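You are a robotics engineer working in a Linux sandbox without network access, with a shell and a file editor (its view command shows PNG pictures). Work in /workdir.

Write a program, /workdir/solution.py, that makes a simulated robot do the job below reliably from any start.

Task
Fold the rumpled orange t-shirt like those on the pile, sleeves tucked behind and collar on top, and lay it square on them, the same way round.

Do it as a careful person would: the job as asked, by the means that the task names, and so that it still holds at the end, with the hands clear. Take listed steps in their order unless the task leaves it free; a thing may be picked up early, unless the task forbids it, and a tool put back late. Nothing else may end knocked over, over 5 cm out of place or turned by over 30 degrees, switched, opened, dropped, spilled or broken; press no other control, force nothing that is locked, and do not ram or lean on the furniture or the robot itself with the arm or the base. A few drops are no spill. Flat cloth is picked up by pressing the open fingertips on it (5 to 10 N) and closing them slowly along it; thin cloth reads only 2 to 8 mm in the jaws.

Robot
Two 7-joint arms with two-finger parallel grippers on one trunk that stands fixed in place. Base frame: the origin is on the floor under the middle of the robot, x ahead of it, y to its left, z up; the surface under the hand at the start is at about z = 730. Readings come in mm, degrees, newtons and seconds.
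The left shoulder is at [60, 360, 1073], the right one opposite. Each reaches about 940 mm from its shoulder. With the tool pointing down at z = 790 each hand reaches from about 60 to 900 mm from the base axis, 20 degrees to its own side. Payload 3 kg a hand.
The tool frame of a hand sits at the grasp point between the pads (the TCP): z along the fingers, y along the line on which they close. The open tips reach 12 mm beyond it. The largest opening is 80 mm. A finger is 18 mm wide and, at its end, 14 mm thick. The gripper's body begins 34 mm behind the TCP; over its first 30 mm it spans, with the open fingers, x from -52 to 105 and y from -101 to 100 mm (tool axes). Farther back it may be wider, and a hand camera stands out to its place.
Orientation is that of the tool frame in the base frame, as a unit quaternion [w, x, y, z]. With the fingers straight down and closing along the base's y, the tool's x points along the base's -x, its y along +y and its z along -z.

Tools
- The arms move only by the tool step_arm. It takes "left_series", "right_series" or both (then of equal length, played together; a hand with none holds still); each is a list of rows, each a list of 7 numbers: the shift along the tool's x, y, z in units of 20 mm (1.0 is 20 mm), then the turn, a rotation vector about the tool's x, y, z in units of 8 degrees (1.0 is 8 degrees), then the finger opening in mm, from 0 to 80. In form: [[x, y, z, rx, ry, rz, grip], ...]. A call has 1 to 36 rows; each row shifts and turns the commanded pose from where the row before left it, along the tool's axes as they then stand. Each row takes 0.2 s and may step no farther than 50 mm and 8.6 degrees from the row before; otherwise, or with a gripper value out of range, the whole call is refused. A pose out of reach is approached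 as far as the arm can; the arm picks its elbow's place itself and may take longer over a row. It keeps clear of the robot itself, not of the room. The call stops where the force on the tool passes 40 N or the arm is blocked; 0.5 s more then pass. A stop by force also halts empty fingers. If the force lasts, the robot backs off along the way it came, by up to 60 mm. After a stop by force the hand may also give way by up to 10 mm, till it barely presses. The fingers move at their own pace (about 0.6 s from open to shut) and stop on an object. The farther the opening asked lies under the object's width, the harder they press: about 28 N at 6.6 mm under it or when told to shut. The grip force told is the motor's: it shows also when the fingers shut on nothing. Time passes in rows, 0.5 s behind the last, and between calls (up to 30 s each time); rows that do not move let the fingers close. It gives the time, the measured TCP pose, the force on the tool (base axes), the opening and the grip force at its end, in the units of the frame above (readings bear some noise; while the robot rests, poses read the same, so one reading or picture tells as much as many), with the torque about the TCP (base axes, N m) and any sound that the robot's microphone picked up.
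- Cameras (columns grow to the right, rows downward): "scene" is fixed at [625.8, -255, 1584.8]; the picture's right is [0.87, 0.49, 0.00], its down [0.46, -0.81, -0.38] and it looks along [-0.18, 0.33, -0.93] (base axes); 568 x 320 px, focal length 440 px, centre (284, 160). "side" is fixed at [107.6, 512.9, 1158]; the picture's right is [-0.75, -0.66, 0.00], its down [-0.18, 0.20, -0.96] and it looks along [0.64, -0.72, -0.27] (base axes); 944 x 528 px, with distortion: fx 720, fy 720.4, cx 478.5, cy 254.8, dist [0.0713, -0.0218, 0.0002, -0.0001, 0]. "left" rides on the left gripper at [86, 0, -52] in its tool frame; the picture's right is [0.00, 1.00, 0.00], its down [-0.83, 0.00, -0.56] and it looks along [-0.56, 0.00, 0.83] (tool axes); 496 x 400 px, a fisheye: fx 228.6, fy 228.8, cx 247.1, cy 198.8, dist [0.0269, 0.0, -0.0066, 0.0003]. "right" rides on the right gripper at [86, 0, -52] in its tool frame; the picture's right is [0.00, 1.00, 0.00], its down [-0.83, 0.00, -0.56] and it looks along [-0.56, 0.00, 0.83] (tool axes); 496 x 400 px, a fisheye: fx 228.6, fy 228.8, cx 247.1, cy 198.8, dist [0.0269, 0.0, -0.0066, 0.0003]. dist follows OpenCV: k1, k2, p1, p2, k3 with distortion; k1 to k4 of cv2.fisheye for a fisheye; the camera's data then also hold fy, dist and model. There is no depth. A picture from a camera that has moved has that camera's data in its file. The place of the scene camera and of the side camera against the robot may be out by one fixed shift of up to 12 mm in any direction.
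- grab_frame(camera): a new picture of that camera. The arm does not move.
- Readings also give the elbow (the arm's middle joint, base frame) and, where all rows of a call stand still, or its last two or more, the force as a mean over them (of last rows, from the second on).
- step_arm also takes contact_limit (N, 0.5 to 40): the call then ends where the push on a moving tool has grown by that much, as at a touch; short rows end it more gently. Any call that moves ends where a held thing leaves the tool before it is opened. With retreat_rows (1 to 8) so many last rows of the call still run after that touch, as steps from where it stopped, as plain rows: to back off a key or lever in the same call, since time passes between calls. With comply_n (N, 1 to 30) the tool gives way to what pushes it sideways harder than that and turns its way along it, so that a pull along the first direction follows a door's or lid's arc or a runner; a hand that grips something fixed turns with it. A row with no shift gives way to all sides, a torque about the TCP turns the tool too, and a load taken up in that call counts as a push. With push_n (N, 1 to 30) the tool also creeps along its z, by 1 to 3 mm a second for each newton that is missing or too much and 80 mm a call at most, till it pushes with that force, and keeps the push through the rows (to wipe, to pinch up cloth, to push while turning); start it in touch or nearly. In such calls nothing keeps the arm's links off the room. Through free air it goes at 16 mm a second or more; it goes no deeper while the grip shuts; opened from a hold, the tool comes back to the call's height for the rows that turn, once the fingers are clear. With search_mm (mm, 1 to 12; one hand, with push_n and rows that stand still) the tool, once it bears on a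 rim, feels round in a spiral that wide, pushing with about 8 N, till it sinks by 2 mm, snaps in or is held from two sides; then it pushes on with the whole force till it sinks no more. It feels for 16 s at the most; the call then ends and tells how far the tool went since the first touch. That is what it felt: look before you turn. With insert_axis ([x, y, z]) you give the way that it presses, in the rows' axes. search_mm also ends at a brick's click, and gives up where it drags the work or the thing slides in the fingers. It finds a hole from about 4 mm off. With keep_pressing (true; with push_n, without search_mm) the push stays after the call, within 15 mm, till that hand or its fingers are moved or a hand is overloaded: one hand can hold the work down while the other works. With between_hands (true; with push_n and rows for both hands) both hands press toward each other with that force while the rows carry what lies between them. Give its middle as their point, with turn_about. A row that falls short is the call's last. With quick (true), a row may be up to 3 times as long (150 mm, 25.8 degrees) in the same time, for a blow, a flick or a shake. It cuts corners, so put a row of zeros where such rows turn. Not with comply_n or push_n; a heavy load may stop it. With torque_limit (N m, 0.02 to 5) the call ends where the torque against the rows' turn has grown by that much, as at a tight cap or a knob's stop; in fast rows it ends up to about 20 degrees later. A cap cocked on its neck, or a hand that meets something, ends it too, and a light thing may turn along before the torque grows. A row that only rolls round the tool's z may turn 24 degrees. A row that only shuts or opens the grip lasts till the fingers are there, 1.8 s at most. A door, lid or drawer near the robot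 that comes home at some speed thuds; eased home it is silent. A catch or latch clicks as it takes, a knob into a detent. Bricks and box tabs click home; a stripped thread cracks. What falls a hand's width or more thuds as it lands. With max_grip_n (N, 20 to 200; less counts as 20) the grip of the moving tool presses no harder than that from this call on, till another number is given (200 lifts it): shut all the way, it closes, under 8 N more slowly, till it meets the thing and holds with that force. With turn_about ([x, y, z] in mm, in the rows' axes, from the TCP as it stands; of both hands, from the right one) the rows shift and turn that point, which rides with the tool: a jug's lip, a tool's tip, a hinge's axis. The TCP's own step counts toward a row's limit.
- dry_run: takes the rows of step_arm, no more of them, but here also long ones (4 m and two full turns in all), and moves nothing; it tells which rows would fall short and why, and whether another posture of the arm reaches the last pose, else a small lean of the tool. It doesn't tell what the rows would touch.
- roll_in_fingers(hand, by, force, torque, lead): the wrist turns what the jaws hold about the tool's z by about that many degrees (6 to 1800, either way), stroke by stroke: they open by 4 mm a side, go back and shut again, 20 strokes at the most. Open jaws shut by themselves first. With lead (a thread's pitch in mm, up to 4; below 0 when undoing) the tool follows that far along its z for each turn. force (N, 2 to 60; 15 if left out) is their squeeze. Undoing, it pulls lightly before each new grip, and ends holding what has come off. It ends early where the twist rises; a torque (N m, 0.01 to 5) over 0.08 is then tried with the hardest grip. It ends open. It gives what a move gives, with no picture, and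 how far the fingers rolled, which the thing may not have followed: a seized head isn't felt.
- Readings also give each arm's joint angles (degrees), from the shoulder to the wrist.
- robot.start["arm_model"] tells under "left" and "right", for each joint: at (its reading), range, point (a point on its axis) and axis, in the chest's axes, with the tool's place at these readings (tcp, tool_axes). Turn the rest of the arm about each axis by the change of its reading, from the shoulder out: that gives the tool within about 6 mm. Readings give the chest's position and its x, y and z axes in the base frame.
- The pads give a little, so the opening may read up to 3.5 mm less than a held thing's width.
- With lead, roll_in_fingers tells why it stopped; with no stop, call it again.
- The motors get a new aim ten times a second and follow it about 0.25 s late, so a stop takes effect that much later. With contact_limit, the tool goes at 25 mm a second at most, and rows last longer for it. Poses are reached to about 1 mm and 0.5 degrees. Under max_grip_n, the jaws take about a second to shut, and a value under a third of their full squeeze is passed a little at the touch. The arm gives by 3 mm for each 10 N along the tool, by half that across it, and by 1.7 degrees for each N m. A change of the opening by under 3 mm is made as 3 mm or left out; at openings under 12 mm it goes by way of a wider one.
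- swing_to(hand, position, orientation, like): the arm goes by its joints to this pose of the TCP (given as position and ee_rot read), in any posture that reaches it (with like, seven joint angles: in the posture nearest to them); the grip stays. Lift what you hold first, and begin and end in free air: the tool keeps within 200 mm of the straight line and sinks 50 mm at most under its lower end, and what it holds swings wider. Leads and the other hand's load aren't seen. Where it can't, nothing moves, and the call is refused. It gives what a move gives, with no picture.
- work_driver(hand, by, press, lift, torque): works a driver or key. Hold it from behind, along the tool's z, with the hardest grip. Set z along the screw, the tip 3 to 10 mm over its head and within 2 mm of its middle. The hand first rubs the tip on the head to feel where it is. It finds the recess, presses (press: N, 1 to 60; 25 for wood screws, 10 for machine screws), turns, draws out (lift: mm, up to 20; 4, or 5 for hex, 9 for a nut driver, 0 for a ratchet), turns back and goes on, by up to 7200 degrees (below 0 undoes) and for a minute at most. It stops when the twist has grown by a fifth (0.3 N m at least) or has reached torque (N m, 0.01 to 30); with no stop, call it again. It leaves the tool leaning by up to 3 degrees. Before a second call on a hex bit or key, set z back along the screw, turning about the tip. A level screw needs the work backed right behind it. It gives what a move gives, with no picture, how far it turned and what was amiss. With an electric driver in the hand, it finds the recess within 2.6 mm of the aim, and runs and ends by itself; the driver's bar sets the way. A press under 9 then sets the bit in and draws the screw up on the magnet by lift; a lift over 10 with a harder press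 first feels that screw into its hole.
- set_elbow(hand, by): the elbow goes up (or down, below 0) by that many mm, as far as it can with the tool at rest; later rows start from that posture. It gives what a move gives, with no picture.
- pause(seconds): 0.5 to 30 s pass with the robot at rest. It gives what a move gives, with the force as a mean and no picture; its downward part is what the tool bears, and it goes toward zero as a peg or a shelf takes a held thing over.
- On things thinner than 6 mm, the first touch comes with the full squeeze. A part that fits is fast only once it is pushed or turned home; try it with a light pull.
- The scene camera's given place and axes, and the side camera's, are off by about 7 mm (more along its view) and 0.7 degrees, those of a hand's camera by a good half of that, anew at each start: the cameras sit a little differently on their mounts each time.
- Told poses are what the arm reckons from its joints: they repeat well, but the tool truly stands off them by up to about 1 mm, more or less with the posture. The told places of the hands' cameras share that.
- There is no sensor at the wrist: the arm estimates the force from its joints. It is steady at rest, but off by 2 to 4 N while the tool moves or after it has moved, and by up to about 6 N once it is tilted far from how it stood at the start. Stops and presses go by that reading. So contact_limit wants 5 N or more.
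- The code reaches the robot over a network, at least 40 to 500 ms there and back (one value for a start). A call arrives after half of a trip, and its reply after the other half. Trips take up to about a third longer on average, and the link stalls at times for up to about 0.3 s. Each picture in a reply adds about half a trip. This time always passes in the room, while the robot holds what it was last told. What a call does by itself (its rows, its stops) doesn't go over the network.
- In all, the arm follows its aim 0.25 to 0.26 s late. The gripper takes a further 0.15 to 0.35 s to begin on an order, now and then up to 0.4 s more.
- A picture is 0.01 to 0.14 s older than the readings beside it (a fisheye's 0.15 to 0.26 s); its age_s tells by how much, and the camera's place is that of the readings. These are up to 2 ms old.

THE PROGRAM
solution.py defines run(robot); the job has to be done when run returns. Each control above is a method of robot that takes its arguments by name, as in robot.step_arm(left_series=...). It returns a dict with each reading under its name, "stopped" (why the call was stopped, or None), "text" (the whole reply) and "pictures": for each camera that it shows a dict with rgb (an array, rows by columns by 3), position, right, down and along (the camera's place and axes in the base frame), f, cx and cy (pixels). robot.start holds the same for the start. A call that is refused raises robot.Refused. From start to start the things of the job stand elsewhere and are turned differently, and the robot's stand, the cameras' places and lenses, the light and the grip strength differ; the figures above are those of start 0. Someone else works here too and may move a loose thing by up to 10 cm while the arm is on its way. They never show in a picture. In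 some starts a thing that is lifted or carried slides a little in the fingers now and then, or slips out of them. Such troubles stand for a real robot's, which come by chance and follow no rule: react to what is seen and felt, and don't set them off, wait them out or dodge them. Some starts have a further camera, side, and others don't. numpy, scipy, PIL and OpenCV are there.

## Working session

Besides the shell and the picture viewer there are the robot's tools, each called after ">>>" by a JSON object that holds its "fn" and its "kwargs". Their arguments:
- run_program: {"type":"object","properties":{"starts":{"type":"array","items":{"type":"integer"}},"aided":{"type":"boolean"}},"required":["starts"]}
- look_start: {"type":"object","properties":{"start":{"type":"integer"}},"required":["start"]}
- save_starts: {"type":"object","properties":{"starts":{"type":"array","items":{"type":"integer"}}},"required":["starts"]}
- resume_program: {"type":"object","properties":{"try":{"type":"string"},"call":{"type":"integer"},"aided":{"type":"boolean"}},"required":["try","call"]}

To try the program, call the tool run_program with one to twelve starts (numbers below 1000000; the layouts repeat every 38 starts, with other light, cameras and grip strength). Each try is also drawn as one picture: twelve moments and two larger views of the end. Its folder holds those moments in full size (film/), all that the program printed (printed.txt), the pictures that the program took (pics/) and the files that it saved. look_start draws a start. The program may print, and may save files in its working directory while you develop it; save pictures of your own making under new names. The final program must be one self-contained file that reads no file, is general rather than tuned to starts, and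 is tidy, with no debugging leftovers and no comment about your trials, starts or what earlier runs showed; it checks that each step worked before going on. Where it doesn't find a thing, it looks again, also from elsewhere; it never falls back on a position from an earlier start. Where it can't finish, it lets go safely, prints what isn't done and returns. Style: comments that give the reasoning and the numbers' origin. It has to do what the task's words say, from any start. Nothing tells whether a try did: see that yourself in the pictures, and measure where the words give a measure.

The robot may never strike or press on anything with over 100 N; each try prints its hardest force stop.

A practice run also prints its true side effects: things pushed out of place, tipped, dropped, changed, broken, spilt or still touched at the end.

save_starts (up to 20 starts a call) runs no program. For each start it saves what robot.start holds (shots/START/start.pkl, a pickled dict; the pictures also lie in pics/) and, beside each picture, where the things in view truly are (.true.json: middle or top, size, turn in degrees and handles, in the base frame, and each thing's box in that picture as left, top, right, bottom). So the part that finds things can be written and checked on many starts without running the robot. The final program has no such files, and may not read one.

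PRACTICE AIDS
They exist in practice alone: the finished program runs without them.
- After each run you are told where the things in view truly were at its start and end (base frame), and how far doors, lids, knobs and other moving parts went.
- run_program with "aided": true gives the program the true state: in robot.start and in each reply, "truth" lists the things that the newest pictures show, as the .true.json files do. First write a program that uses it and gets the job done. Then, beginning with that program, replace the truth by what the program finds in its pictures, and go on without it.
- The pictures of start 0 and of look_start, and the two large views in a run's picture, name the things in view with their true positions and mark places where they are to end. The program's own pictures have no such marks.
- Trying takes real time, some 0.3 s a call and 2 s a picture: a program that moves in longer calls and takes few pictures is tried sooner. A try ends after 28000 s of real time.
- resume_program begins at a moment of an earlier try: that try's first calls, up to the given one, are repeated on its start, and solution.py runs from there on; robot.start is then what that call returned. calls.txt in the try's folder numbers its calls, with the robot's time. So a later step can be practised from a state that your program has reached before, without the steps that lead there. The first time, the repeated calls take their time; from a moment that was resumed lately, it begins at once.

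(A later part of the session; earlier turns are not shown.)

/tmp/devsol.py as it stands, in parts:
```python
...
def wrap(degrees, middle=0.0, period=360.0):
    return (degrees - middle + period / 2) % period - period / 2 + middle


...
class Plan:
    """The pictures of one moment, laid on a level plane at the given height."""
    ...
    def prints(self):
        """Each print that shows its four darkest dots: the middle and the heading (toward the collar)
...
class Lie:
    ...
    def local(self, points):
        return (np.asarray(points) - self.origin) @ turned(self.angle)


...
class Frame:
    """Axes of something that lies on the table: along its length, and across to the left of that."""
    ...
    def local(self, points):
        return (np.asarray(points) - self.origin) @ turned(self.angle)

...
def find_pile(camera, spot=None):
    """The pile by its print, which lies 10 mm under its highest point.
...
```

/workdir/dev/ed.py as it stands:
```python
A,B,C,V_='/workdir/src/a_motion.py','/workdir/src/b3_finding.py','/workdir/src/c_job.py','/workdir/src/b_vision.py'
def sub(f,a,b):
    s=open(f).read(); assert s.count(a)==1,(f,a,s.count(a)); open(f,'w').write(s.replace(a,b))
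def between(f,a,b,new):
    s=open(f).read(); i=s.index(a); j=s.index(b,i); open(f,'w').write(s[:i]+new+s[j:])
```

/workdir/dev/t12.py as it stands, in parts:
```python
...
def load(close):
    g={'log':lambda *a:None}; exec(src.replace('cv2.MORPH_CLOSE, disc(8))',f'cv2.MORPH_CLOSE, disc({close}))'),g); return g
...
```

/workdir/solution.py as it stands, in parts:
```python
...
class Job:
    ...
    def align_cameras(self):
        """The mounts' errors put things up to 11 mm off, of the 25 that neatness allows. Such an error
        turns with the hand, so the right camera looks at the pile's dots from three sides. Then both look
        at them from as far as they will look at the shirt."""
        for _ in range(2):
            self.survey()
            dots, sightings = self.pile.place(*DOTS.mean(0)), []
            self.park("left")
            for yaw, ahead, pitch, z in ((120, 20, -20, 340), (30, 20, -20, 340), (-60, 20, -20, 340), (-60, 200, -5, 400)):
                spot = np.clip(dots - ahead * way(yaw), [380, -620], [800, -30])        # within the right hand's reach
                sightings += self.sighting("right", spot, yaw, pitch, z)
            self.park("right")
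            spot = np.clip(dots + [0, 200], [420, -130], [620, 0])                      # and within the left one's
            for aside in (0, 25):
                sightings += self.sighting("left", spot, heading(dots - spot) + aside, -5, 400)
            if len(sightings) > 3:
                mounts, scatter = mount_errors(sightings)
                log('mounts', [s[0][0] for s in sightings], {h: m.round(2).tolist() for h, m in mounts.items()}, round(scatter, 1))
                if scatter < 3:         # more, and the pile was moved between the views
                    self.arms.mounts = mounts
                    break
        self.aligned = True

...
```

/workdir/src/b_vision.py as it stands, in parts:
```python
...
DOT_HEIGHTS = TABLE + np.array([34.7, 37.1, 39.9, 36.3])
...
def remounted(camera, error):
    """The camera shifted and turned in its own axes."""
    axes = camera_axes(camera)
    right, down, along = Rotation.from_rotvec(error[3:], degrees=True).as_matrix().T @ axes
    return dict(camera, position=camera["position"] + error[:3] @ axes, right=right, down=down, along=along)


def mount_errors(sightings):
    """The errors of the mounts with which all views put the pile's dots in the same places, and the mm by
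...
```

```bash
cd /workdir; cat dev/fake5.py dev/fake4.py dev/exp_cal.py dev/cal4.py; ls runs/034_start*/ | head -30; cat dev/t032.txt; cat dev/ends.py dev/sizes.py
```

```text
"offline smoke test: an ideal robot, shown the pictures of an earlier try in their order"
import sys,pickle,runpy,numpy as np,os,glob,json,cv2
from scipy.spatial.transform import Rotation as R
d='/workdir/runs/'+(sys.argv[1] if len(sys.argv)>1 else '026_start0')+'/'; os.makedirs('/tmp/f'+sys.argv[1],exist_ok=True); os.chdir('/tmp/f'+sys.argv[1]); open('log.txt','w')
def cam(f):
    j=json.load(open(f[:-4]+'.json')); j=j.get('camera',j) if isinstance(j.get('camera'),dict) else j
    c={k:np.array(v) if isinstance(v,list) else v for k,v in j.items()}; c['rgb']=np.ascontiguousarray(cv2.imread(f)[:,:,::-1]); return c
files=[f for f in sorted(glob.glob(d+'pics/*.png')) if ('left' in f or 'right' in f) and '/000_' not in f]
class Robot:
    class Refused(Exception): pass
    def __init__(s): s.start=pickle.load(open(f'/workdir/shots/0/start.pkl','rb')); s.s=dict(s.start,stopped=None,text='',t=0); s.i=0
    def step_arm(s,**k):
        for h in('left','right'):
            if h+'_series' not in k: continue
            w,x,y,z=s.s[h+'_ee_rot']; r=R.from_quat([x,y,z,w]); p=np.array(s.s[h+'_position']); assert len(k[h+'_series'])<=36
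            for row in k[h+'_series']: p=p+r.apply(np.array(row[:3])*20); r=r*R.from_rotvec(np.array(row[3:6])*8,degrees=True)
            x,y,z,w=r.as_quat(); s.s.update({h+'_position':p,h+'_ee_rot':[w,x,y,z],h+'_grip_width':row[6] or 4})
        return dict(s.s)
    def swing_to(s,hand,position,orientation,like): s.s.update({hand+'_position':position,hand+'_ee_rot':orientation}); return dict(s.s)
    def dry_run(s,**k): assert all(len(v)<=36 for v in k.values()); return dict(text='')
    def grab_frame(s,camera):
        if camera not in('left','right'): return dict(pictures={camera:s.start['pictures'][camera]})
        f=files[min(s.i,len(files)-1)]; s.i+=1
        return dict(pictures={camera:cam(f)})
g=runpy.run_path('/tmp/devsol.py'); G=g['run'].__globals__; G.update(g)
for a in sys.argv[2:]: exec(a,G)
g['run'](Robot())
print(*[l[:200] for l in open('log.txt') if not l.startswith('#')],sep='')
"offline smoke test: an ideal robot, shown the pictures of an earlier try in their order"
import sys,pickle,runpy,numpy as np,os,glob,json,cv2
from scipy.spatial.transform import Rotation as R
d='/workdir/runs/'+(sys.argv[1] if len(sys.argv)>1 else '026_start0')+'/'; os.makedirs('/tmp/f',exist_ok=True); os.chdir('/tmp/f'); open('log.txt','w')
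def cam(f):
    j=json.load(open(f[:-4]+'.json')); j=j.get('camera',j) if isinstance(j.get('camera'),dict) else j
    c={k:np.array(v) if isinstance(v,list) else v for k,v in j.items()}; c['rgb']=np.ascontiguousarray(cv2.imread(f)[:,:,::-1]); return c
files=[f for f in sorted(glob.glob(d+'pics/*.png')) if ('left' in f or 'right' in f) and '/000_' not in f]
class Robot:
    class Refused(Exception): pass
    def __init__(s): s.start=pickle.load(open(f'/workdir/shots/0/start.pkl','rb')); s.s=dict(s.start,stopped=None,text='',t=0); s.i=0
    def step_arm(s,**k):
        for h in('left','right'):
            if h+'_series' not in k: continue
            w,x,y,z=s.s[h+'_ee_rot']; r=R.from_quat([x,y,z,w]); p=np.array(s.s[h+'_position']); assert len(k[h+'_series'])<=36
            for row in k[h+'_series']: p=p+r.apply(np.array(row[:3])*20); r=r*R.from_rotvec(np.array(row[3:6])*8,degrees=True)
            x,y,z,w=r.as_quat(); s.s.update({h+'_position':p,h+'_ee_rot':[w,x,y,z],h+'_grip_width':row[6] or 4})
        return dict(s.s)
    def swing_to(s,hand,position,orientation,like): s.s.update({hand+'_position':position,hand+'_ee_rot':orientation}); return dict(s.s)
    def dry_run(s,**k): assert all(len(v)<=36 for v in k.values()); return dict(text='')
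    def grab_frame(s,camera):
        if camera not in('left','right'): return dict(pictures={camera:s.start['pictures'][camera]})
        f=files[min(s.i,len(files)-1)]; s.i+=1
        return dict(pictures={camera:cam(f)})
g=runpy.run_path('/workdir/solution.py'); G=g['run'].__globals__; G.update(g)
for a in sys.argv[2:]: exec(a,G)
g['run'](Robot())
print(*[l[:200] for l in open('log.txt') if not l.startswith('#')],sep='')

def run(robot):
    r=_Log(robot); job=Job(r); arms=job.arms; out=[]
    job.survey(); spot=job.pile.place(-45,10)
    truth=[t for t in robot.start['truth'] if 'folded' in t['name']]
    def shot(tag,h,xy,yaw,pitch,z):
        try:
            arms.travel({h:dict(xy=xy,z=TABLE+z,yaw=yaw,pitch=pitch,roll=0,grip=80)},TABLE+200)
        except Trouble as t: log('TROUBLE',tag,t); print(tag,t)
        out.append((tag,h,arms.picture(h)))
        if tag in 'AH': out.append((tag+'2',h,arms.picture(h)))
    for tag,yaw,ahead,pitch,z in (('F',90,120,-5,400),('E',90,20,-20,340),('D',120,20,-20,340),('C',30,20,-20,340),('G',30,20,-20,210),('B',-60,20,-20,340),('A',-60,200,-5,400)):
        shot(tag,'right',np.clip(spot-ahead*way(yaw),[380,-620],[800,-30]),yaw,pitch,z)
    job.park('right')
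    near=np.array([np.clip(spot[0],420,620),max(spot[1]+200,-130)]); yaw=heading(spot-near)
    for tag,xy,y,z in (('J',near+[0,150],heading(spot-near-[0,150]),400),('H',near,yaw,400),('I',near,yaw+30,400),('K',near,yaw,260)):
        shot(tag,'left',xy,y,-5,z)
    _pickle.dump((out,truth,job.pile.origin,job.pile.angle),open('cal.pkl','wb'))
exec(open('/workdir/dev/cal2.py').read().split('names=')[0])
import glob,re,os,importlib.util
spec=importlib.util.spec_from_file_location('S','/workdir/dev/final_A.py'); S=importlib.util.module_from_spec(spec); spec.loader.exec_module(S)
M,E=pickle.load(open('/workdir/dev/calref.pkl','rb'))
SIG=np.array([2.5,2.5,5,.3,.3,.3])
def fit(rows,tags,Z):
    rows=[r for r in rows if r[0] in tags]
    def res(x):
        L=np.array([landed(c,sn,x[:6] if h=='left' else x[6:],Z) for t,h,c,sn in rows])
        return np.concatenate([x[:6]/SIG,x[6:]/SIG,(L-L.mean(0)).ravel()/0.7])
    s=least_squares(res,np.zeros(12)); return s.x,np.abs(s.fun[12:]).max()*.7
# tips of the collar (left camera) and hem corner (right camera) of the flat shirt, with the truth
if not os.path.exists('/workdir/dev/calshirt2.pkl'):
    SH={}
    for d in sorted(glob.glob('/workdir/runs/033_start*')):
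        n=int(d.split('start')[1]); SH[n]=[]; pics=[]; pic=None
        for l in open(d+'/log.txt'):
            if ' pic ' in l and 'corners' in l: pic=l
            if l.startswith('lie'): pics.append(pic)
        fs=sorted(glob.glob(d+'/d*_lie.pkl'))
        for f,pic in list(zip(fs,pics))[1:3]:
            g=lambda k:np.array(eval(re.search(r'\b'+k+r'=(\S+)',pic).group(1)),float)
            cs=pickle.load(open(f,'rb')); plan=S.Plan(cs,734.); m=max((m for m in plan.garments()),key=lambda m:S.points_of(m)[:,1].max()+S.area(m)/300)
            sh=S.OpenShirt(plan,S.opened(m,5)); C=g('corners')[:,:2]
            strip=lambda c:{k:v for k,v in c.items() if k!='rgb'}
            SH[n].append((strip(cs[0]),sh.edge[sh.tip],g('neck')[:2],strip(cs[1]),sh.corner,C[np.argmin(np.linalg.norm(C-sh.corner,axis=1))],sh.sleeve,C[np.argmin(np.linalg.norm(C-sh.sleeve,axis=1))]))
    pickle.dump(SH,open('/workdir/dev/calshirt2.pkl','wb'))
SH=pickle.load(open('/workdir/dev/calshirt2.pkl','rb'))
def judge(name,get,show=False):
    pe=[];dis=[]
    for n in D:
        x=get(n); rows,o,a=D[n]; t,h,c,sn=[r for r in rows if r[0]=='E'][0]
        pe.append((landed(c,sn,x[6:],M[:,2])-o-M[:,:2]@turned(a).T).mean(0))
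        dis.append(np.mean([np.r_[landed(l,tip[None],x[:6],734.,734.)[0]-neck,landed(l,sl[None],x[:6],734.,734.)[0]-tsl,landed(r,co[None],x[6:],734.,734.)[0]-tc] for l,tip,neck,r,co,tc,sl,tsl in SH[n]],0))
    pe,dis=np.array(pe),np.array(dis)
    print(f'{name:22s} pile mean',pe.mean(0),'sd',pe.std(0),'| tip,sleeve,corner median',np.median(dis,0),'sd',dis.std(0))
    if show: print(np.column_stack([list(D),dis]))
judge('none',lambda n:np.zeros(12),1); judge('ref',lambda n:E[n][:12],1)
for tags in ('B C D A2 F H2 I K J','B C D H2 I','B C D A2 H2 I','B C D F H2 I','B C D A2 I','B C D A2 I K','B C D A2 K','B D A2 I','B C D A2 H2','A2 E C I K'):
    judge(tags,lambda n:fit(D[n][0],tags.split(),M[:,2])[0])
print('     worst',np.array([fit(D[n][0],'B C D A2 H2 I K'.split(),M[:,2])[1] for n in D]))
runs/034_start101/:
cal.pkl
calls.txt
film
film.png
log.txt
pics
printed.txt
solution.py

runs/034_start105/:
cal.pkl
calls.txt
film
film.png
log.txt
pics
printed.txt
solution.py

runs/034_start108/:
cal.pkl
calls.txt
film
film.png
log.txt
pics
printed.txt
solution.py

182081 568 -487 -108 666 -523 548 -477 659 -410 626 -583 588 -497 569 -493 584 -503
714688 744 -323 -116 856 -373 740 -315 853 -297 790 -422 746 -331 748 -325 741 -333
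450083 797 -292 -118 907 -336 795 -283 927 -281 830 -424 801 -301 803 -290 795 -303
5769 629 -444 -97 746 -460 614 -436 701 -344 693 -528 631 -445 631 -452 628 -459
231491 749 -347 -118 867 -396 740 -340 851 -294 762 -462 749 -349 751 -348 744 -351
29543 418 -417 -69 517 -372 399 -425 454 -322 529 -497 405 -424 421 -419 407 -428
135196 756 -347 -91 878 -344 749 -346 827 -273 840 -428 763 -345 761 -353 761 -353
127183 672 -262 -108 783 -288 662 -252 800 -204 727 -360 680 -269 674 -268 676 -275
515019 631 -490 -84 743 -479 609 -487 681 -389 719 -581 625 -501 636 -487 628 -506
253826 652 -461 -109 754 -484 632 -449 734 -397 701 -558 668 -465 651 -462 663 -474
653134 389 -193 -101 493 -224 367 -185 438 -97 447 -280 391 -209 388 -204 388 -221
181192 668 -239 -92 790 -236 661 -232 717 -156 747 -304 668 -239 665 -249 665 -249
"ends.py RUN truth.txt [starts]: the last two pictures of each try in the true frame of the pile"
import sys,glob,json,re,numpy as np,cv2,importlib.util
from PIL import Image
spec=importlib.util.spec_from_file_location('S','/workdir/dev/final_A.py'); S=importlib.util.module_from_spec(spec); spec.loader.exec_module(S)
run=sys.argv[1]
T={}
for l in open(sys.argv[2]):
    v=l.split()
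    if v: T[int(v[0])]=list(map(float,v[1:]))
starts=list(map(int,sys.argv[3].split(','))) if len(sys.argv)>3 and sys.argv[3]!='all' else list(T)
def cam(f):
    c=json.load(open(f[:-4]+'.json')); c={k:(np.array(v) if isinstance(v,list) else v) for k,v in c.items()}
    c['rgb']=np.array(Image.open(f).convert('RGB')); return c
sc=float(sys.argv[4]) if len(sys.argv)>4 else 0.9; H=175; ims=[]
for n in starts:
    px,py,yaw=T[n][:3]; fr=S.Frame([px,py],yaw+90)
    fs=sorted(glob.glob(f'/workdir/runs/{run}_start{n}/pics/*_right.png'),key=lambda f:int(f.split('/')[-1].split('_')[0]))[-2:]
    cs=[cam(f) for f in fs]
    for k,c in enumerate(cs):
        a=np.arange(H,-H,-1/sc); A,B=np.meshgrid(a,a,indexing='ij')
        xy=fr.origin+A[...,None]*fr.along+B[...,None]*fr.across
        g=np.dstack([xy,np.full(A.shape,786.)]).astype(np.float32)
        u,v,_=S.project(c,g)
        im=np.clip(cv2.remap(S.balanced(c['rgb']),u.astype(np.float32),v.astype(np.float32),cv2.INTER_CUBIC)*235,0,255).astype(np.uint8)[:,:,::-1].copy()
        P=lambda s,t:(int(round((H-t)*sc)),int(round((H-s)*sc)))
        for m,col in ((0,(255,255,255)),(25,(255,0,0))):
            cv2.rectangle(im,P(122+m,107.5+m),P(-122-m,-107.5-m),col,1)
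        cv2.circle(im,P(*fr.local(T[n][3:5])),3,(0,255,0),-1)
        cv2.putText(im,f'{n} {"RL"[k]}',(4,14),0,0.5,(0,100,0),2); ims.append(im)
    print(n,'neck',fr.local(T[n][3:5]).round(),'middle',fr.local(T[n][5:7]).round(),'hem',fr.local(np.reshape(T[n][7:11],(2,2))).round().tolist(),'pile moved',np.hypot(px-T[n][11],py-T[n][12]).round(), np.hypot(T[n][13]-T[n][15],T[n][14]-T[n][16]).round())
cols=4
while len(ims)%cols: ims.append(ims[0]*0)
cv2.imwrite('/workdir/view/a.jpg',np.vstack([np.hstack(ims[i:i+cols]) for i in range(0,len(ims),cols)]),[1,92])
"sizes.py RUN truth.txt: outline of the stack in the true frame of the pile, each side from the picture above it"
import sys,glob,json,re,numpy as np,cv2,importlib.util
from PIL import Image
spec=importlib.util.spec_from_file_location('S','/workdir/dev/final_A.py'); S=importlib.util.module_from_spec(spec); spec.loader.exec_module(S)
run=sys.argv[1]
T={}
for l in open(sys.argv[2]):
    v=l.split()
    if v: T[int(v[0])]=list(map(float,v[1:]))
def cam(f):
    c=json.load(open(f[:-4]+'.json')); c={k:(np.array(v) if isinstance(v,list) else v) for k,v in c.items()}
    c['rgb']=np.array(Image.open(f).convert('RGB')); return c
np.set_printoptions(linewidth=200)
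for n in T:
    px,py,yaw=T[n][:3]; fr=S.Frame([px,py],yaw+90)
    fs=sorted(glob.glob(f'/workdir/runs/{run}_start{n}/pics/*_right.png'),key=lambda f:int(f.split('/')[-1].split('_')[0]))[-2:]
    cs=[cam(f) for f in fs]
    st=np.arange(-100,101,20)
    R,L=(S.stack_mask(S.Plan([c],786.),fr.origin) for c in cs)
    R2,L2=(S.stack_mask(S.Plan([c],790.),fr.origin) for c in cs)
    l=S.side_line(L,fr,1,st); r=S.side_line(R,fr,-1,st); r2=S.side_line(L2,fr,-1,st); l2=S.side_line(R2,fr,1,st)
    ext=fr.local(S.outline(R))[:,0]
    print(n,'cams',fr.local(cs[0]['position'][:2]).round(),fr.local(cs[1]['position'][:2]).round(),'len',ext.min().round(),ext.max().round(),np.ptp(ext).round())
    print('   left  ',l.round().astype(int),' from R',l2.round().astype(int))
    print('   right ',r.round().astype(int),' from L',r2.round().astype(int))
    print('   width ',(l-r).round().astype(int),'box',round(l.max()-r.min()),'top-only',round(np.minimum(l,l2).max()-np.maximum(r,r2).min()))
    s=S.Stack(cs,fr); print('   own',round(s.share,2),s.fault,s.blemished)
```

```bash
cd /workdir; cat src/{a_motion,b_vision,b2_shape,b3_finding,c_job,z_dev}.py > /tmp/devsol.py
cat > dev/cal5.py <<'E'
import glob,pickle,runpy,numpy as np,time,os
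os.chdir('/tmp')
g=runpy.run_path('/tmp/devsol.py'); G=g['run'].__globals__; G.update(g); globals().update({k:v for k,v in g.items() if not k.startswith('__')})
np.set_printoptions(precision=1,suppress=True,linewidth=200)
E0=[];E1=[]
for d in sorted(glob.glob('/workdir/runs/034_start*')):
    out,truth,o,a=pickle.load(open(d+'/cal.pkl','rb'))
    top=max(truth,key=lambda t:t['centre'][2]); c=np.array(top['centre'][:2]); yaw=top['yaw']+90
    V={t:(h,cam) for t,h,cam in out}
    s=[]; t0=time.time()
    for tag in 'D C B A2 H2 I'.split():
        h,cam=V[tag]; height=DOT_HEIGHTS.mean()
        s+=[(h,cam,np.column_stack([dots,[height]*4])) for middle,_,misfit,dots in Plan([cam],height).prints() if misfit<7 and np.linalg.norm(middle-o)<40][:1]
    m,sc=mount_errors(s)
    cam=V['E'][1]
    p0=find_pile(cam); p1=find_pile(remounted(cam,m['right']))
    fr=Frame(c,yaw)
    e0=np.r_[fr.local(p0.origin),wrap(p0.angle-yaw)]; e1=np.r_[fr.local(p1.origin),wrap(p1.angle-yaw)]
    E0.append(e0);E1.append(e1)
    print(d[-8:],len(s),round(sc,2),e0,e1,'L',m['left'],'R',m['right'],round(time.time()-t0,1))
print(np.mean(E0,0),np.std(E0,0),np.mean(E1,0),np.std(E1,0))
E
python3 dev/cal5.py
```

```text
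start101 6 0.87 [ 6.1 -2.8 -0.6] [0.9 0.8 0. ] L [ 3.5 -1.4 -4.6  0.3  0.2 -0.7] R [ 1.8  2.3 -1.5 -0.4  0.2 -0.4] 0.8
start105 5 0.5 [1.4 3.  0. ] [-0.6  0.9 -0. ] L [ 1.1 -2.3  1.   0.2  0.2 -0. ] R [ 1.3 -1.3  0.8  0.1  0.2 -0. ] 0.7
start108 6 1.79 [-6.2  6.4  0.2] [-2.   3.1  0.2] L [ 2.5  0.1  2.  -0.   0.2 -0.4] R [-0.9 -5.3  2.9 -0.1 -0.2 -0.1] 0.8
_start79 6 0.93 [ 6.5 -1.1 -0.1] [1.2 0.9 0.3] L [ 4.5  0.3  3.2  0.   0.5 -0.8] R [ 2.5  0.1  7.7  0.   0.5 -0.4] 0.8
_start80 6 0.67 [ 6.1 -1.5 -0.3] [-1.4 -1.1 -0.7] L [ 1.3 -0.4 -3.3 -0.   0.2 -0.2] R [ 5.6  1.1  2.6 -0.3  0.2  0.3] 0.8
_start85 6 0.52 [ 1.5 -1.4 -0.6] [ 0.2 -1.5 -0.7] L [ 2.1 -1.7 -0.2  0.3  0.2 -0.1] R [  1.1  -1.2 -11.5  -0.2   0.   -0.1] 0.9
_start88 6 0.76 [ 0.9 -4.3  0.1] [-3.8 -1.5  0.3] L [ 3.2 -0.3  3.8  0.   0.2 -0.6] R [ 2.9  0.6  1.3 -0.4  0.2 -0.1] 0.9
_start90 6 1.13 [ 3.4 -8.9 -0.3] [ 0.2 -1.5 -0.5] L [-0.7  4.9 -0.5 -0.6 -0.   0.2] R [ 2.   4.6 -4.1 -0.4  0.   0.1] 0.8
_start92 6 0.56 [ 4.2 -4.6 -0.6] [-0.  -1.  -0.6] L [ 1.4  2.1  0.9 -0.2  0.2 -0.2] R [  1.7   0.2 -12.6  -0.5   0.4  -0.1] 0.8
_start94 6 0.48 [-3.6  2.9 -0.1] [-0.9  0.8 -0.1] L [ 1.8  1.5  1.7 -0.2  0.3  0.2] R [-2.6 -1.7  2.1  0.1  0.1 -0.2] 0.8
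_start95 6 0.53 [ 0.5 -6.2  0.4] [0.2 1.3 0.4] L [ 3.   2.1  3.7 -0.3  0.4  0. ] R [-0.1  3.2  2.  -0.6  0.3 -0.2] 0.9
_start96 6 1.19 [ 1.9 -6.6  0. ] [ 1.3 -0.2  0. ] L [ 0.9  2.   1.3 -0.1  0.  -0.5] R [ 1.6  4.6  0.5 -0.2 -0.2 -0.2] 0.8
[ 1.9 -2.1 -0.2] [3.7 4.3 0.3] [-0.4  0.1 -0.1] [1.4 1.4 0.4]
```

```bash
cd /workdir; for f in dev/fake4.py dev/fake5.py; do sed -i 's/^    def dry_run(s,\*\*k)/    def pause(s,seconds): return dict(s.s)\n&/' $f; done
python3 dev/final.py; cp solution.py dev/final_C.py; grep -nE "log\(|dbg\(|DEV|snap\(|_tb" solution.py; awk 'length>120{print FILENAME": "FNR": "length}' solution.py; python3 -m pyflakes solution.py; python3 -c "import runpy; runpy.run_path('solution.py'); print('ok')"; wc -l solution.py
python3 - <<'E'
import ast
t=ast.parse(open('/workdir/solution.py').read())
# unused locals
for f in ast.walk(t):
    if isinstance(f,ast.FunctionDef):
        st={n.id for n in ast.walk(f) if isinstance(n,ast.Name) and isinstance(n.ctx,ast.Store)}
        ld={n.id for n in ast.walk(f) if isinstance(n,ast.Name) and isinstance(n.ctx,ast.Load)}
        args={a.arg for a in f.args.args}-{'self'}
        u=(st|args)-ld-{'_'}
        if u: print(f.name,u)
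E
python3 - <<'E'
import random
used32=[182081,714688,450083,5769,231491,29543,135196,127183,515019,253826,653134,181192]
print(sorted(n%38 for n in used32))
random.seed(7)
rest=[l for l in range(38) if l not in [n%38 for n in used32]]
print(rest)
E
```

```text
410:        self.red = np.log(smooth[..., 0] / smooth[..., 1])
411:        self.yellow = np.log(smooth[..., 1] / smooth[..., 2])
731:    fine, coarse = (cv2.GaussianBlur(np.log(plan.light) * plain, (0, 0), blur / CELL)
solution.py: 883: 124
ok
1464 solution.py
[5, 8, 11, 17, 22, 23, 24, 28, 30, 31, 33, 35]
[0, 1, 2, 3, 4, 6, 7, 9, 10, 12, 13, 14, 15, 16, 18, 19, 20, 21, 25, 26, 27, 29, 32, 34, 36, 37]
python3.13: No module named pyflakes
```

```bash
cd /workdir; PYTHONPATH=dev python3 - <<'E'
from ed import *
sub(C,'''            for yaw, ahead, pitch, z in ((120, 20, -20, 340), (30, 20, -20, 340), (-60, 20, -20, 340), (-60, 200, -5, 400)):
''','''            views = [(yaw, 20, -20, 340) for yaw in (120, 30, -60)] + [(-60, 200, -5, 400)]
            for yaw, ahead, pitch, z in views:
''')
E
python3 dev/final.py; cp solution.py dev/final_C.py; awk 'length>120{print FILENAME": "FNR": "length}' solution.py;  python3 -c "import runpy; runpy.run_path('solution.py'); print('ok')"
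cat src/{a_motion,b_vision,b2_shape,b3_finding,c_job,z_dev}.py > /tmp/devsol.py
python3 - <<'E'
import random
random.seed(11)
print([l+38*random.randint(30,26000) for l in (14,18,32,3,19,29,0,6,12,25,2,36)])
E
```

```text
ok
[564428, 698154, 973896, 580947, 563749, 633489, 732526, 237582, 231052, 638577, 593524, 785458]
```

>>> {"fn": "run_program", "kwargs": {"starts": [564428,698154,973896,580947,563749,633489,732526,237582,231052,638577,593524,785458]}}

```text
start 564428: the program ran to its end; ended at 363 s after 154 calls; force stops 0; side effects: none; picture: runs/035_start564428/film.png
truly, at the start (base frame, mm): orange t-shirt middle [551.0, -117.0, 756.0], its own corners (two of the hem, then the upper outer ends) [[496.0, -138.0, 736.0], [524.0, -92.0, 732.0], [560.0, -151.0, 731.0], [555.0, 29.0, 737.0]], the middle of its top edge [593.0, -80.0, 732.0], 20% lying open; folded orange t-shirt middle [490.0, -420.0, 761.0], turned -98.0 degrees; folded orange t-shirt middle [486.0, -435.0, 740.0], turned -101.0 degrees
truly, at the end (base frame, mm): orange t-shirt middle [473.0, -410.0, 785.0], its own corners (two of the hem, then the upper outer ends) [[557.0, -354.0, 779.0], [564.0, -490.0, 779.0], [532.0, -398.0, 795.0], [533.0, -388.0, 778.0]], the middle of its top edge [590.0, -445.0, 773.0], 29% lying open; folded orange t-shirt middle [490.0, -420.0, 761.0], turned -98.0 degrees; folded orange t-shirt middle [486.0, -435.0, 740.0], turned -101.0 degrees
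The shirt lies folded on the pile.

start 698154: the program ran to its end; ended at 384 s after 184 calls; force stops 0; side effects: none; picture: runs/035_start698154/film.png
truly, at the start (base frame, mm): orange t-shirt middle [537.0, -193.0, 756.0], its own corners (two of the hem, then the upper outer ends) [[485.0, -224.0, 736.0], [505.0, -174.0, 732.0], [551.0, -225.0, 731.0], [515.0, -49.0, 737.0]], the middle of its top edge [571.0, -150.0, 732.0], 20% lying open; folded orange t-shirt middle [482.0, -465.0, 761.0], turned -112.0 degrees; folded orange t-shirt middle [477.0, -469.0, 740.0], turned -114.0 degrees
truly, at the end (base frame, mm): orange t-shirt middle [473.0, -459.0, 785.0], its own corners (two of the hem, then the upper outer ends) [[581.0, -428.0, 776.0], [537.0, -552.0, 775.0], [535.0, -465.0, 790.0], [528.0, -432.0, 784.0]], the middle of its top edge [588.0, -520.0, 773.0], 30% lying open; folded orange t-shirt middle [493.0, -467.0, 761.0], turned -110.0 degrees; folded orange t-shirt middle [490.0, -469.0, 740.0], turned -112.0 degrees
The shirt lies folded on the pile.

start 973896: the program ran to its end; ended at 1512 s after 633 calls; force stops 2, the hardest at 40 N; side effects: none; picture: runs/035_start973896/film.png
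truly, at the start (base frame, mm): orange t-shirt middle [623.0, -114.0, 756.0], its own corners (two of the hem, then the upper outer ends) [[574.0, -148.0, 736.0], [590.0, -96.0, 732.0], [640.0, -145.0, 731.0], [592.0, 29.0, 737.0]], the middle of its top edge [655.0, -68.0, 732.0], 20% lying open; folded orange t-shirt middle [718.0, -432.0, 761.0], turned -117.0 degrees; folded orange t-shirt middle [713.0, -433.0, 740.0], turned -120.0 degrees
truly, at the end (base frame, mm): orange t-shirt middle [686.0, -428.0, 788.0], its own corners (two of the hem, then the upper outer ends) [[794.0, -403.0, 776.0], [734.0, -520.0, 773.0], [758.0, -425.0, 784.0], [729.0, -395.0, 795.0]], the middle of its top edge [792.0, -492.0, 773.0], 28% lying open; folded orange t-shirt middle [702.0, -442.0, 761.0], turned -119.0 degrees; folded orange t-shirt middle [702.0, -443.0, 740.0], turned -119.0 degrees
Setback: the shirt is not neat: it is too wide
Setback: the shirt does not open
The shirt lies folded on the pile.

start 580947: the program ran to its end; ended at 367 s after 177 calls; force stops 0; side effects: none; picture: runs/035_start580947/film.png
truly, at the start (base frame, mm): orange t-shirt middle [551.0, -83.0, 756.0], its own corners (two of the hem, then the upper outer ends) [[493.0, -95.0, 736.0], [527.0, -54.0, 732.0], [554.0, -118.0, 731.0], [578.0, 61.0, 737.0]], the middle of its top edge [598.0, -53.0, 732.0], 20% lying open; folded orange t-shirt middle [583.0, -421.0, 761.0], turned -72.0 degrees; folded orange t-shirt middle [585.0, -422.0, 740.0], turned -74.0 degrees
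truly, at the end (base frame, mm): orange t-shirt middle [572.0, -424.0, 786.0], its own corners (two of the hem, then the upper outer ends) [[641.0, -347.0, 777.0], [688.0, -464.0, 773.0], [625.0, -383.0, 800.0], [598.0, -378.0, 776.0]], the middle of its top edge [690.0, -383.0, 773.0], 30% lying open; folded orange t-shirt middle [582.0, -421.0, 761.0], turned -72.0 degrees; folded orange t-shirt middle [585.0, -422.0, 740.0], turned -74.0 degrees
The shirt lies folded on the pile.

start 563749: the program ran to its end; ended at 849 s after 362 calls; force stops 0; side effects: none; picture: runs/035_start563749/film.png
truly, at the start (base frame, mm): orange t-shirt middle [670.0, -47.0, 756.0], its own corners (two of the hem, then the upper outer ends) [[610.0, -46.0, 736.0], [654.0, -14.0, 732.0], [665.0, -82.0, 731.0], [729.0, 86.0, 737.0]], the middle of its top edge [722.0, -29.0, 732.0], 20% lying open; folded orange t-shirt middle [733.0, -364.0, 761.0], turned -78.0 degrees; folded orange t-shirt middle [735.0, -365.0, 740.0], turned -80.0 degrees
truly, at the end (base frame, mm): orange t-shirt middle [719.0, -367.0, 784.0], its own corners (two of the hem, then the upper outer ends) [[804.0, -287.0, 781.0], [817.0, -433.0, 792.0], [767.0, -322.0, 792.0], [737.0, -335.0, 779.0]], the middle of its top edge [845.0, -345.0, 773.0], 29% lying open; folded orange t-shirt middle [736.0, -361.0, 761.0], turned -76.0 degrees; folded orange t-shirt middle [737.0, -360.0, 740.0], turned -78.0 degrees
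Setback: a move fell short: stopped in row 18 (right hand): the held thing left the tool; the commanded pose is now the measured one
The shirt lies folded on the pile.

start 633489: the program ran to its end; ended at 381 s after 186 calls; force stops 0; side effects: none; picture: runs/035_start633489/film.png
truly, at the start (base frame, mm): orange t-shirt middle [447.0, -42.0, 756.0], its own corners (two of the hem, then the upper outer ends) [[395.0, -71.0, 736.0], [417.0, -22.0, 732.0], [461.0, -75.0, 731.0], [432.0, 103.0, 737.0]], the middle of its top edge [484.0, 0.0, 732.0], 20% lying open; folded orange t-shirt middle [580.0, -500.0, 761.0], turned -101.0 degrees; wash basket middle [795.0, 410.0, 795.0], turned -90.0 degrees; folded orange t-shirt middle [576.0, -513.0, 740.0], turned -103.0 degrees
truly, at the end (base frame, mm): orange t-shirt middle [578.0, -497.0, 785.0], its own corners (two of the hem, then the upper outer ends) [[680.0, -456.0, 780.0], [644.0, -596.0, 783.0], [638.0, -473.0, 798.0], [636.0, -484.0, 777.0]], the middle of its top edge [702.0, -525.0, 773.0], 30% lying open; folded orange t-shirt middle [590.0, -502.0, 761.0], turned -100.0 degrees; folded orange t-shirt middle [588.0, -514.0, 740.0], turned -102.0 degrees
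The shirt lies folded on the pile.

start 732526: the program ran to its end; ended at 417 s after 218 calls; force stops 0; side effects: none; picture: runs/035_start732526/film.png
truly, at the start (base frame, mm): orange t-shirt middle [641.0, -54.0, 756.0], its own corners (two of the hem, then the upper outer ends) [[585.0, -73.0, 736.0], [614.0, -29.0, 732.0], [648.0, -88.0, 731.0], [650.0, 91.0, 737.0]], the middle of its top edge [684.0, -19.0, 732.0], 20% lying open; folded orange t-shirt middle [686.0, -355.0, 761.0], turned -89.0 degrees; folded orange t-shirt middle [684.0, -363.0, 740.0], turned -92.0 degrees
truly, at the end (base frame, mm): orange t-shirt middle [667.0, -350.0, 785.0], its own corners (two of the hem, then the upper outer ends) [[753.0, -299.0, 782.0], [772.0, -398.0, 777.0], [714.0, -317.0, 801.0], [731.0, -326.0, 778.0]], the middle of its top edge [790.0, -360.0, 773.0], 28% lying open; folded orange t-shirt middle [678.0, -355.0, 761.0], turned -89.0 degrees; folded orange t-shirt middle [684.0, -358.0, 740.0], turned -89.0 degrees
The shirt lies folded on the pile.

start 237582: the program ran to its end; ended at 483 s after 215 calls; force stops 0; side effects: none; picture: runs/035_start237582/film.png
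truly, at the start (base frame, mm): orange t-shirt middle [441.0, -205.0, 756.0], its own corners (two of the hem, then the upper outer ends) [[393.0, -241.0, 736.0], [407.0, -189.0, 732.0], [458.0, -235.0, 731.0], [403.0, -63.0, 737.0]], the middle of its top edge [470.0, -158.0, 732.0], 21% lying open; folded orange t-shirt middle [484.0, -540.0, 761.0], turned -80.0 degrees; folded orange t-shirt middle [486.0, -541.0, 740.0], turned -83.0 degrees
truly, at the end (base frame, mm): orange t-shirt middle [471.0, -541.0, 785.0], its own corners (two of the hem, then the upper outer ends) [[528.0, -441.0, 779.0], [579.0, -588.0, 777.0], [526.0, -490.0, 786.0], [474.0, -497.0, 790.0]], the middle of its top edge [599.0, -514.0, 773.0], 29% lying open; folded orange t-shirt middle [489.0, -539.0, 761.0], turned -79.0 degrees; folded orange t-shirt middle [492.0, -537.0, 740.0], turned -80.0 degrees
The shirt lies folded on the pile.

start 231052: the program ran to its end; ended at 444 s after 211 calls; force stops 0; side effects: none; picture: runs/035_start231052/film.png
truly, at the start (base frame, mm): orange t-shirt middle [574.0, -166.0, 756.0], its own corners (two of the hem, then the upper outer ends) [[522.0, -196.0, 736.0], [542.0, -146.0, 732.0], [588.0, -198.0, 731.0], [554.0, -22.0, 737.0]], the middle of its top edge [609.0, -123.0, 732.0], 20% lying open; folded orange t-shirt middle [707.0, -437.0, 761.0], turned -100.0 degrees; folded orange t-shirt middle [704.0, -451.0, 740.0], turned -102.0 degrees
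truly, at the end (base frame, mm): orange t-shirt middle [692.0, -438.0, 784.0], its own corners (two of the hem, then the upper outer ends) [[794.0, -409.0, 781.0], [794.0, -511.0, 773.0], [753.0, -417.0, 792.0], [751.0, -398.0, 783.0]], the middle of its top edge [812.0, -469.0, 774.0], 30% lying open; folded orange t-shirt middle [702.0, -438.0, 761.0], turned -99.0 degrees; folded orange t-shirt middle [706.0, -451.0, 740.0], turned -100.0 degrees
The shirt lies folded on the pile.

start 638577: the program ran to its end; ended at 828 s after 406 calls; force stops 0; side effects: none; picture: runs/035_start638577/film.png
truly, at the start (base frame, mm): orange t-shirt middle [467.0, -1.0, 756.0], its own corners (two of the hem, then the upper outer ends) [[425.0, -45.0, 736.0], [431.0, 9.0, 732.0], [489.0, -28.0, 731.0], [407.0, 132.0, 737.0]], the middle of its top edge [488.0, 50.0, 732.0], 20% lying open; folded orange t-shirt middle [459.0, -276.0, 761.0], turned -118.0 degrees; folded orange t-shirt middle [454.0, -278.0, 740.0], turned -121.0 degrees
truly, at the end (base frame, mm): orange t-shirt middle [443.0, -263.0, 786.0], its own corners (two of the hem, then the upper outer ends) [[557.0, -255.0, 775.0], [480.0, -369.0, 775.0], [504.0, -266.0, 796.0], [510.0, -241.0, 795.0]], the middle of its top edge [547.0, -341.0, 773.0], 30% lying open; folded orange t-shirt middle [462.0, -270.0, 761.0], turned -116.0 degrees; folded orange t-shirt middle [457.0, -273.0, 740.0], turned -119.0 degrees
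Setback: the shirt is not neat: it is too wide
The shirt lies folded on the pile.

start 593524: the program ran to its end; ended at 366 s after 182 calls; force stops 0; side effects: none; picture: runs/035_start593524/film.png
truly, at the start (base frame, mm): orange t-shirt middle [684.0, 121.0, 756.0], its own corners (two of the hem, then the upper outer ends) [[643.0, 77.0, 736.0], [648.0, 130.0, 732.0], [706.0, 94.0, 731.0], [621.0, 253.0, 737.0]], the middle of its top edge [704.0, 172.0, 732.0], 20% lying open; folded orange t-shirt middle [668.0, -204.0, 761.0], turned -118.0 degrees; folded orange t-shirt middle [662.0, -206.0, 740.0], turned -121.0 degrees
truly, at the end (base frame, mm): orange t-shirt middle [654.0, -198.0, 787.0], its own corners (two of the hem, then the upper outer ends) [[736.0, -166.0, 773.0], [696.0, -285.0, 780.0], [731.0, -208.0, 785.0], [706.0, -193.0, 776.0]], the middle of its top edge [767.0, -261.0, 770.0], 30% lying open; folded orange t-shirt middle [659.0, -206.0, 761.0], turned -115.0 degrees; folded orange t-shirt middle [661.0, -209.0, 740.0], turned -119.0 degrees
The shirt lies folded on the pile.

start 785458: the program ran to its end; ended at 341 s after 185 calls; force stops 0; side effects: none; picture: runs/035_start785458/film.png
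truly, at the start (base frame, mm): orange t-shirt middle [653.0, 13.0, 756.0], its own corners (two of the hem, then the upper outer ends) [[594.0, 3.0, 736.0], [630.0, 43.0, 732.0], [655.0, -22.0, 731.0], [683.0, 156.0, 737.0]], the middle of its top edge [700.0, 42.0, 732.0], 20% lying open; folded orange t-shirt middle [692.0, -453.0, 761.0], turned -66.0 degrees; folded orange t-shirt middle [695.0, -460.0, 740.0], turned -68.0 degrees
truly, at the end (base frame, mm): orange t-shirt middle [682.0, -449.0, 786.0], its own corners (two of the hem, then the upper outer ends) [[734.0, -361.0, 776.0], [793.0, -469.0, 773.0], [705.0, -396.0, 801.0], [709.0, -394.0, 795.0]], the middle of its top edge [806.0, -408.0, 773.0], 29% lying open; folded orange t-shirt middle [701.0, -447.0, 761.0], turned -64.0 degrees; folded orange t-shirt middle [702.0, -452.0, 740.0], turned -67.0 degrees
The shirt lies folded on the pile.
```

```bash
cd /workdir; cmp solution.py dev/final_C.py && echo same; cat > dev/t035.txt <<'E'
564428 490 -420 -98 590 -445 473 -410 557 -354 564 -490 490 -420 486 -435 486 -435
698154 493 -467 -110 588 -520 473 -459 581 -428 537 -552 482 -465 490 -469 477 -469
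973896 702 -442 -119 792 -492 686 -428 794 -403 734 -520 718 -432 702 -443 713 -433
580947 582 -421 -72 690 -383 572 -424 641 -347 688 -464 583 -421 585 -422 585 -422
563749 736 -361 -76 845 -345 719 -367 804 -287 817 -433 733 -364 737 -360 735 -365
633489 590 -502 -100 702 -525 578 -497 680 -456 644 -596 580 -500 588 -514 576 -513
732526 678 -355 -89 790 -360 667 -350 753 -299 772 -398 686 -355 684 -358 684 -363
237582 489 -539 -79 599 -514 471 -541 528 -441 579 -588 484 -540 492 -537 486 -541
231052 702 -438 -99 812 -469 692 -438 794 -409 794 -511 707 -437 706 -451 704 -451
638577 462 -270 -116 547 -341 443 -263 557 -255 480 -369 459 -276 457 -273 454 -278
593524 659 -206 -115 767 -261 654 -198 736 -166 696 -285 668 -204 661 -209 662 -206
785458 701 -447 -64 806 -408 682 -449 734 -361 793 -469 692 -453 702 -452 695 -460
E
python3 dev/ends.py 035 dev/t035.txt 564428,698154,973896,580947,563749,633489 1.0; cp view/a.jpg view/e035a.jpg; python3 dev/ends.py 035 dev/t035.txt 732526,237582,231052,638577,593524,785458 1.0; cp view/a.jpg view/e035b.jpg; python3 dev/sizes.py 035 dev/t035.txt
```

```text
same
564428 neck [103. -11.] middle [-18.   8.] hem [[57.0, 75.0], [83.0, -59.0]] pile moved 0.0 0.0
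698154 neck [107. -17.] middle [-22.   1.] hem [[69.0, 67.0], [70.0, -65.0]] pile moved 11.0 13.0
973896 neck [103.  -0.] middle [-21.   4.] hem [[62.0, 79.0], [66.0, -53.0]] pile moved 19.0 15.0
580947 neck [114.   3.] middle [-10.   0.] hem [[79.0, 52.0], [88.0, -74.0]] pile moved 1.0 0.0
563749 neck [110. -11.] middle [-18.  -2.] hem [[84.0, 55.0], [61.0, -89.0]] pile moved 4.0 5.0
633489 neck [114.  -3.] middle [-13.   3.] hem [[81.0, 61.0], [70.0, -83.0]] pile moved 10.0 12.0
732526 neck [112.  -7.] middle [-11.   5.] hem [[76.0, 55.0], [93.0, -45.0]] pile moved 8.0 5.0
237582 neck [113.   4.] middle [-18.   1.] hem [[57.0, 89.0], [79.0, -65.0]] pile moved 5.0 7.0
231052 neck [113. -13.] middle [-10.  -2.] hem [[86.0, 43.0], [102.0, -58.0]] pile moved 5.0 2.0
638577 neck [108. -27.] middle [-20.  -2.] hem [[79.0, 55.0], [60.0, -81.0]] pile moved 7.0 6.0
593524 neck [121.  -4.] middle [-8.  5.] hem [[53.0, 69.0], [67.0, -56.0]] pile moved 9.0 3.0
785458 neck [111. -11.] middle [-18.   7.] hem [[67.0, 63.0], [73.0, -60.0]] pile moved 11.0 11.0
564428 cams [ 10. -80.] [ 59. 105.] len -129.0 122.0 251.0
   left   [102 102 101 104 107 112 116 115 106 105  97]  from R [106 106 105 108 109 110 112 113 112 107  95]
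   right  [-101 -103 -102 -103 -106 -110 -111 -112 -113 -117  -93]  from L [-105 -107 -108 -113 -110 -110 -111 -110 -113 -112  -96]
   width  [203 205 203 207 213 222 227 227 219 222 190] box 233 top-only 226
   own 0.8 something sticks out False
698154 cams [ 30. -77.] [ 62. 105.] len -127.0 119.0 246.0
   left   [108 107 105 106 109 110 111 114 115 109  99]  from R [101  98 100 102 103 105 105 103 104 103  76]
   right  [ -98  -99 -102 -101 -102 -105 -107 -108 -110 -109  -91]  from L [-95 -97 -96 -97 -97 -97 -99 -98 -99 -98 -84]
   width  [206 206 207 207 211 215 218 222 225 218 190] box 225 top-only 204
   own 0.82 its print is pleated True
973896 cams [ 41. -74.] [ 55. 101.] len -128.0 113.0 242.0
   left   [ 95  96  98  98  99 101 101  98 100  98  86]  from R [ 95  98 100 100 102 104 103 103 100  88  70]
   right  [-111 -107 -107 -107 -108 -108 -108 -107 -109 -105  -96]  from L [-111 -107 -109 -110 -110 -108 -108 -109 -107 -103  -94]
   width  [206 203 205 205 207 209 209 205 209 203 182] box 212 top-only 212
   own 0.77 its print is pleated False
580947 cams [-24. -80.] [ 60. 103.] len -132.0 117.0 249.0
   left   [ 97  99  97  99  99 100 102 102 104 100  93]  from R [101 103 103 103 103 103 103 104 104 102  95]
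   right  [-110 -110 -110 -108 -111 -115 -116 -116 -118 -118  -96]  from L [-108 -110 -112 -113 -111 -115 -116 -116 -116 -112  -96]
   width  [207 209 207 207 210 215 218 218 222 218 189] box 222 top-only 220
   own 0.49 it reaches past the pile's edges False
563749 cams [-21. -80.] [ 59. 103.] len -123.0 109.0 232.0
   left   [101  98  99  98  97  96  98  98  98  99  88]  from R [95 92 93 92 91 92 91 91 90 83 43]
   right  [-106 -107 -106 -109 -110 -113 -116 -119 -118 -112  -82]  from L [-100 -101 -102 -105 -106 -109 -112 -115 -113 -104  -76]
   width  [207 205 205 207 207 209 214 217 216 211 170] box 220 top-only 210
   own 0.53 its print is pleated False
633489 cams [ 15. -84.] [ 62. 104.] len -129.0 123.0 252.0
   left   [103 102 104 105 105 106 108 109 111 110 108]  from R [105 104 106 107 109 108 108 109 109 106 103]
   right  [ -99 -100  -98  -99 -102 -106 -111 -115 -112 -108  -95]  from L [ -99 -102 -102 -101  -99 -100 -105 -107 -110 -106  -91]
   width  [202 202 202 204 207 212 219 224 223 218 203] box 226 top-only 219
   own 0.73 something sticks out False
732526 cams [ -6. -83.] [ 62. 101.] len -124.0 119.0 243.0
   left   [ 99  99 101 102 104 108 109 111 112 112  92]  from R [ 99 101 103 104 108 110 111 113 114 116  98]
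   right  [-104 -104 -102 -105 -105 -108 -108 -108 -111 -109  -89]  from L [-102 -102 -102 -103 -105 -108 -108 -104 -105 -101  -83]
   width  [203 203 203 207 209 216 217 219 223 221 181] box 223 top-only 220
   own 0.43 something sticks out False
237582 cams [-14. -84.] [ 63. 102.] len -134.0 112.0 246.0
   left   [100  99  99 101 103 103 106 111 114 108  90]  from R [100  99  97  97  99  99 102 106 106 100  68]
   right  [-104 -102 -102 -104 -104 -105 -111 -117 -113 -103 -100]  from L [-104 -104 -102 -102 -102 -103 -103 -105 -107 -101  -96]
   width  [204 201 201 205 207 208 217 228 227 211 190] box 231 top-only 213
   own 0.87 something sticks out False
231052 cams [ 15. -83.] [ 61. 102.] len -127.0 115.0 242.0
   left   [ 96  97  98  99 103 106 109 110 113 112  91]  from R [ 94  97  98  99 101 102 105 106 107 108  75]
   right  [-105 -106 -107 -108 -111 -114 -115 -120 -121 -113  -92]  from L [-103 -106 -105 -102 -107 -108 -109 -114 -113 -105  -86]
   width  [201 203 205 207 214 220 224 230 234 225 183] box 234 top-only 222
   own 0.57 something sticks out False
638577 cams [ 38. -79.] [61. 99.] len -135.0 121.0 256.0
   left   [105 100 102 106 102  94  93  94  97  97  83]  from R [103 104 102  99  98  96  93  93  88  84  75]
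   right  [-109 -111 -111 -114 -117 -121 -125 -129 -129 -126 -101]  from L [-107 -111 -111 -114 -116 -120 -124 -128 -125 -117  -94]
   width  [214 211 213 220 219 215 218 223 226 223 184] box 235 top-only 231
   own 0.91 it reaches past the pile's edges True
593524 cams [ 36. -77.] [57. 98.] len -118.0 129.0 247.0
   left   [111 111 109 108 110 111 114 114 112 111  93]  from R [108 109 107 108 110 111 111 112 110 104  83]
   right  [-102 -107 -107 -108 -105 -108 -106 -112 -114 -116 -113]  from L [-102 -106 -106 -105 -109 -108 -106 -106 -107 -110 -106]
   width  [213 218 216 216 215 219 220 226 226 227 206] box 230 top-only 222
   own 0.71 its print is pleated False
785458 cams [-41. -75.] [ 58. 104.] len -139.0 118.0 258.0
   left   [104 105 104 105 105 104 104 105 104 103  98]  from R [108 107 109 109 109 109 108 105 102  98  82]
   right  [ -93  -92  -95  -98 -101 -104 -107 -109 -109 -101  -82]  from L [ -93  -98  -97 -100 -101 -104 -107 -106 -105  -99  -82]
   width  [197 197 199 203 206 208 211 214 213 204 180] box 214 top-only 212
   own 0.7 it lies askew False
```

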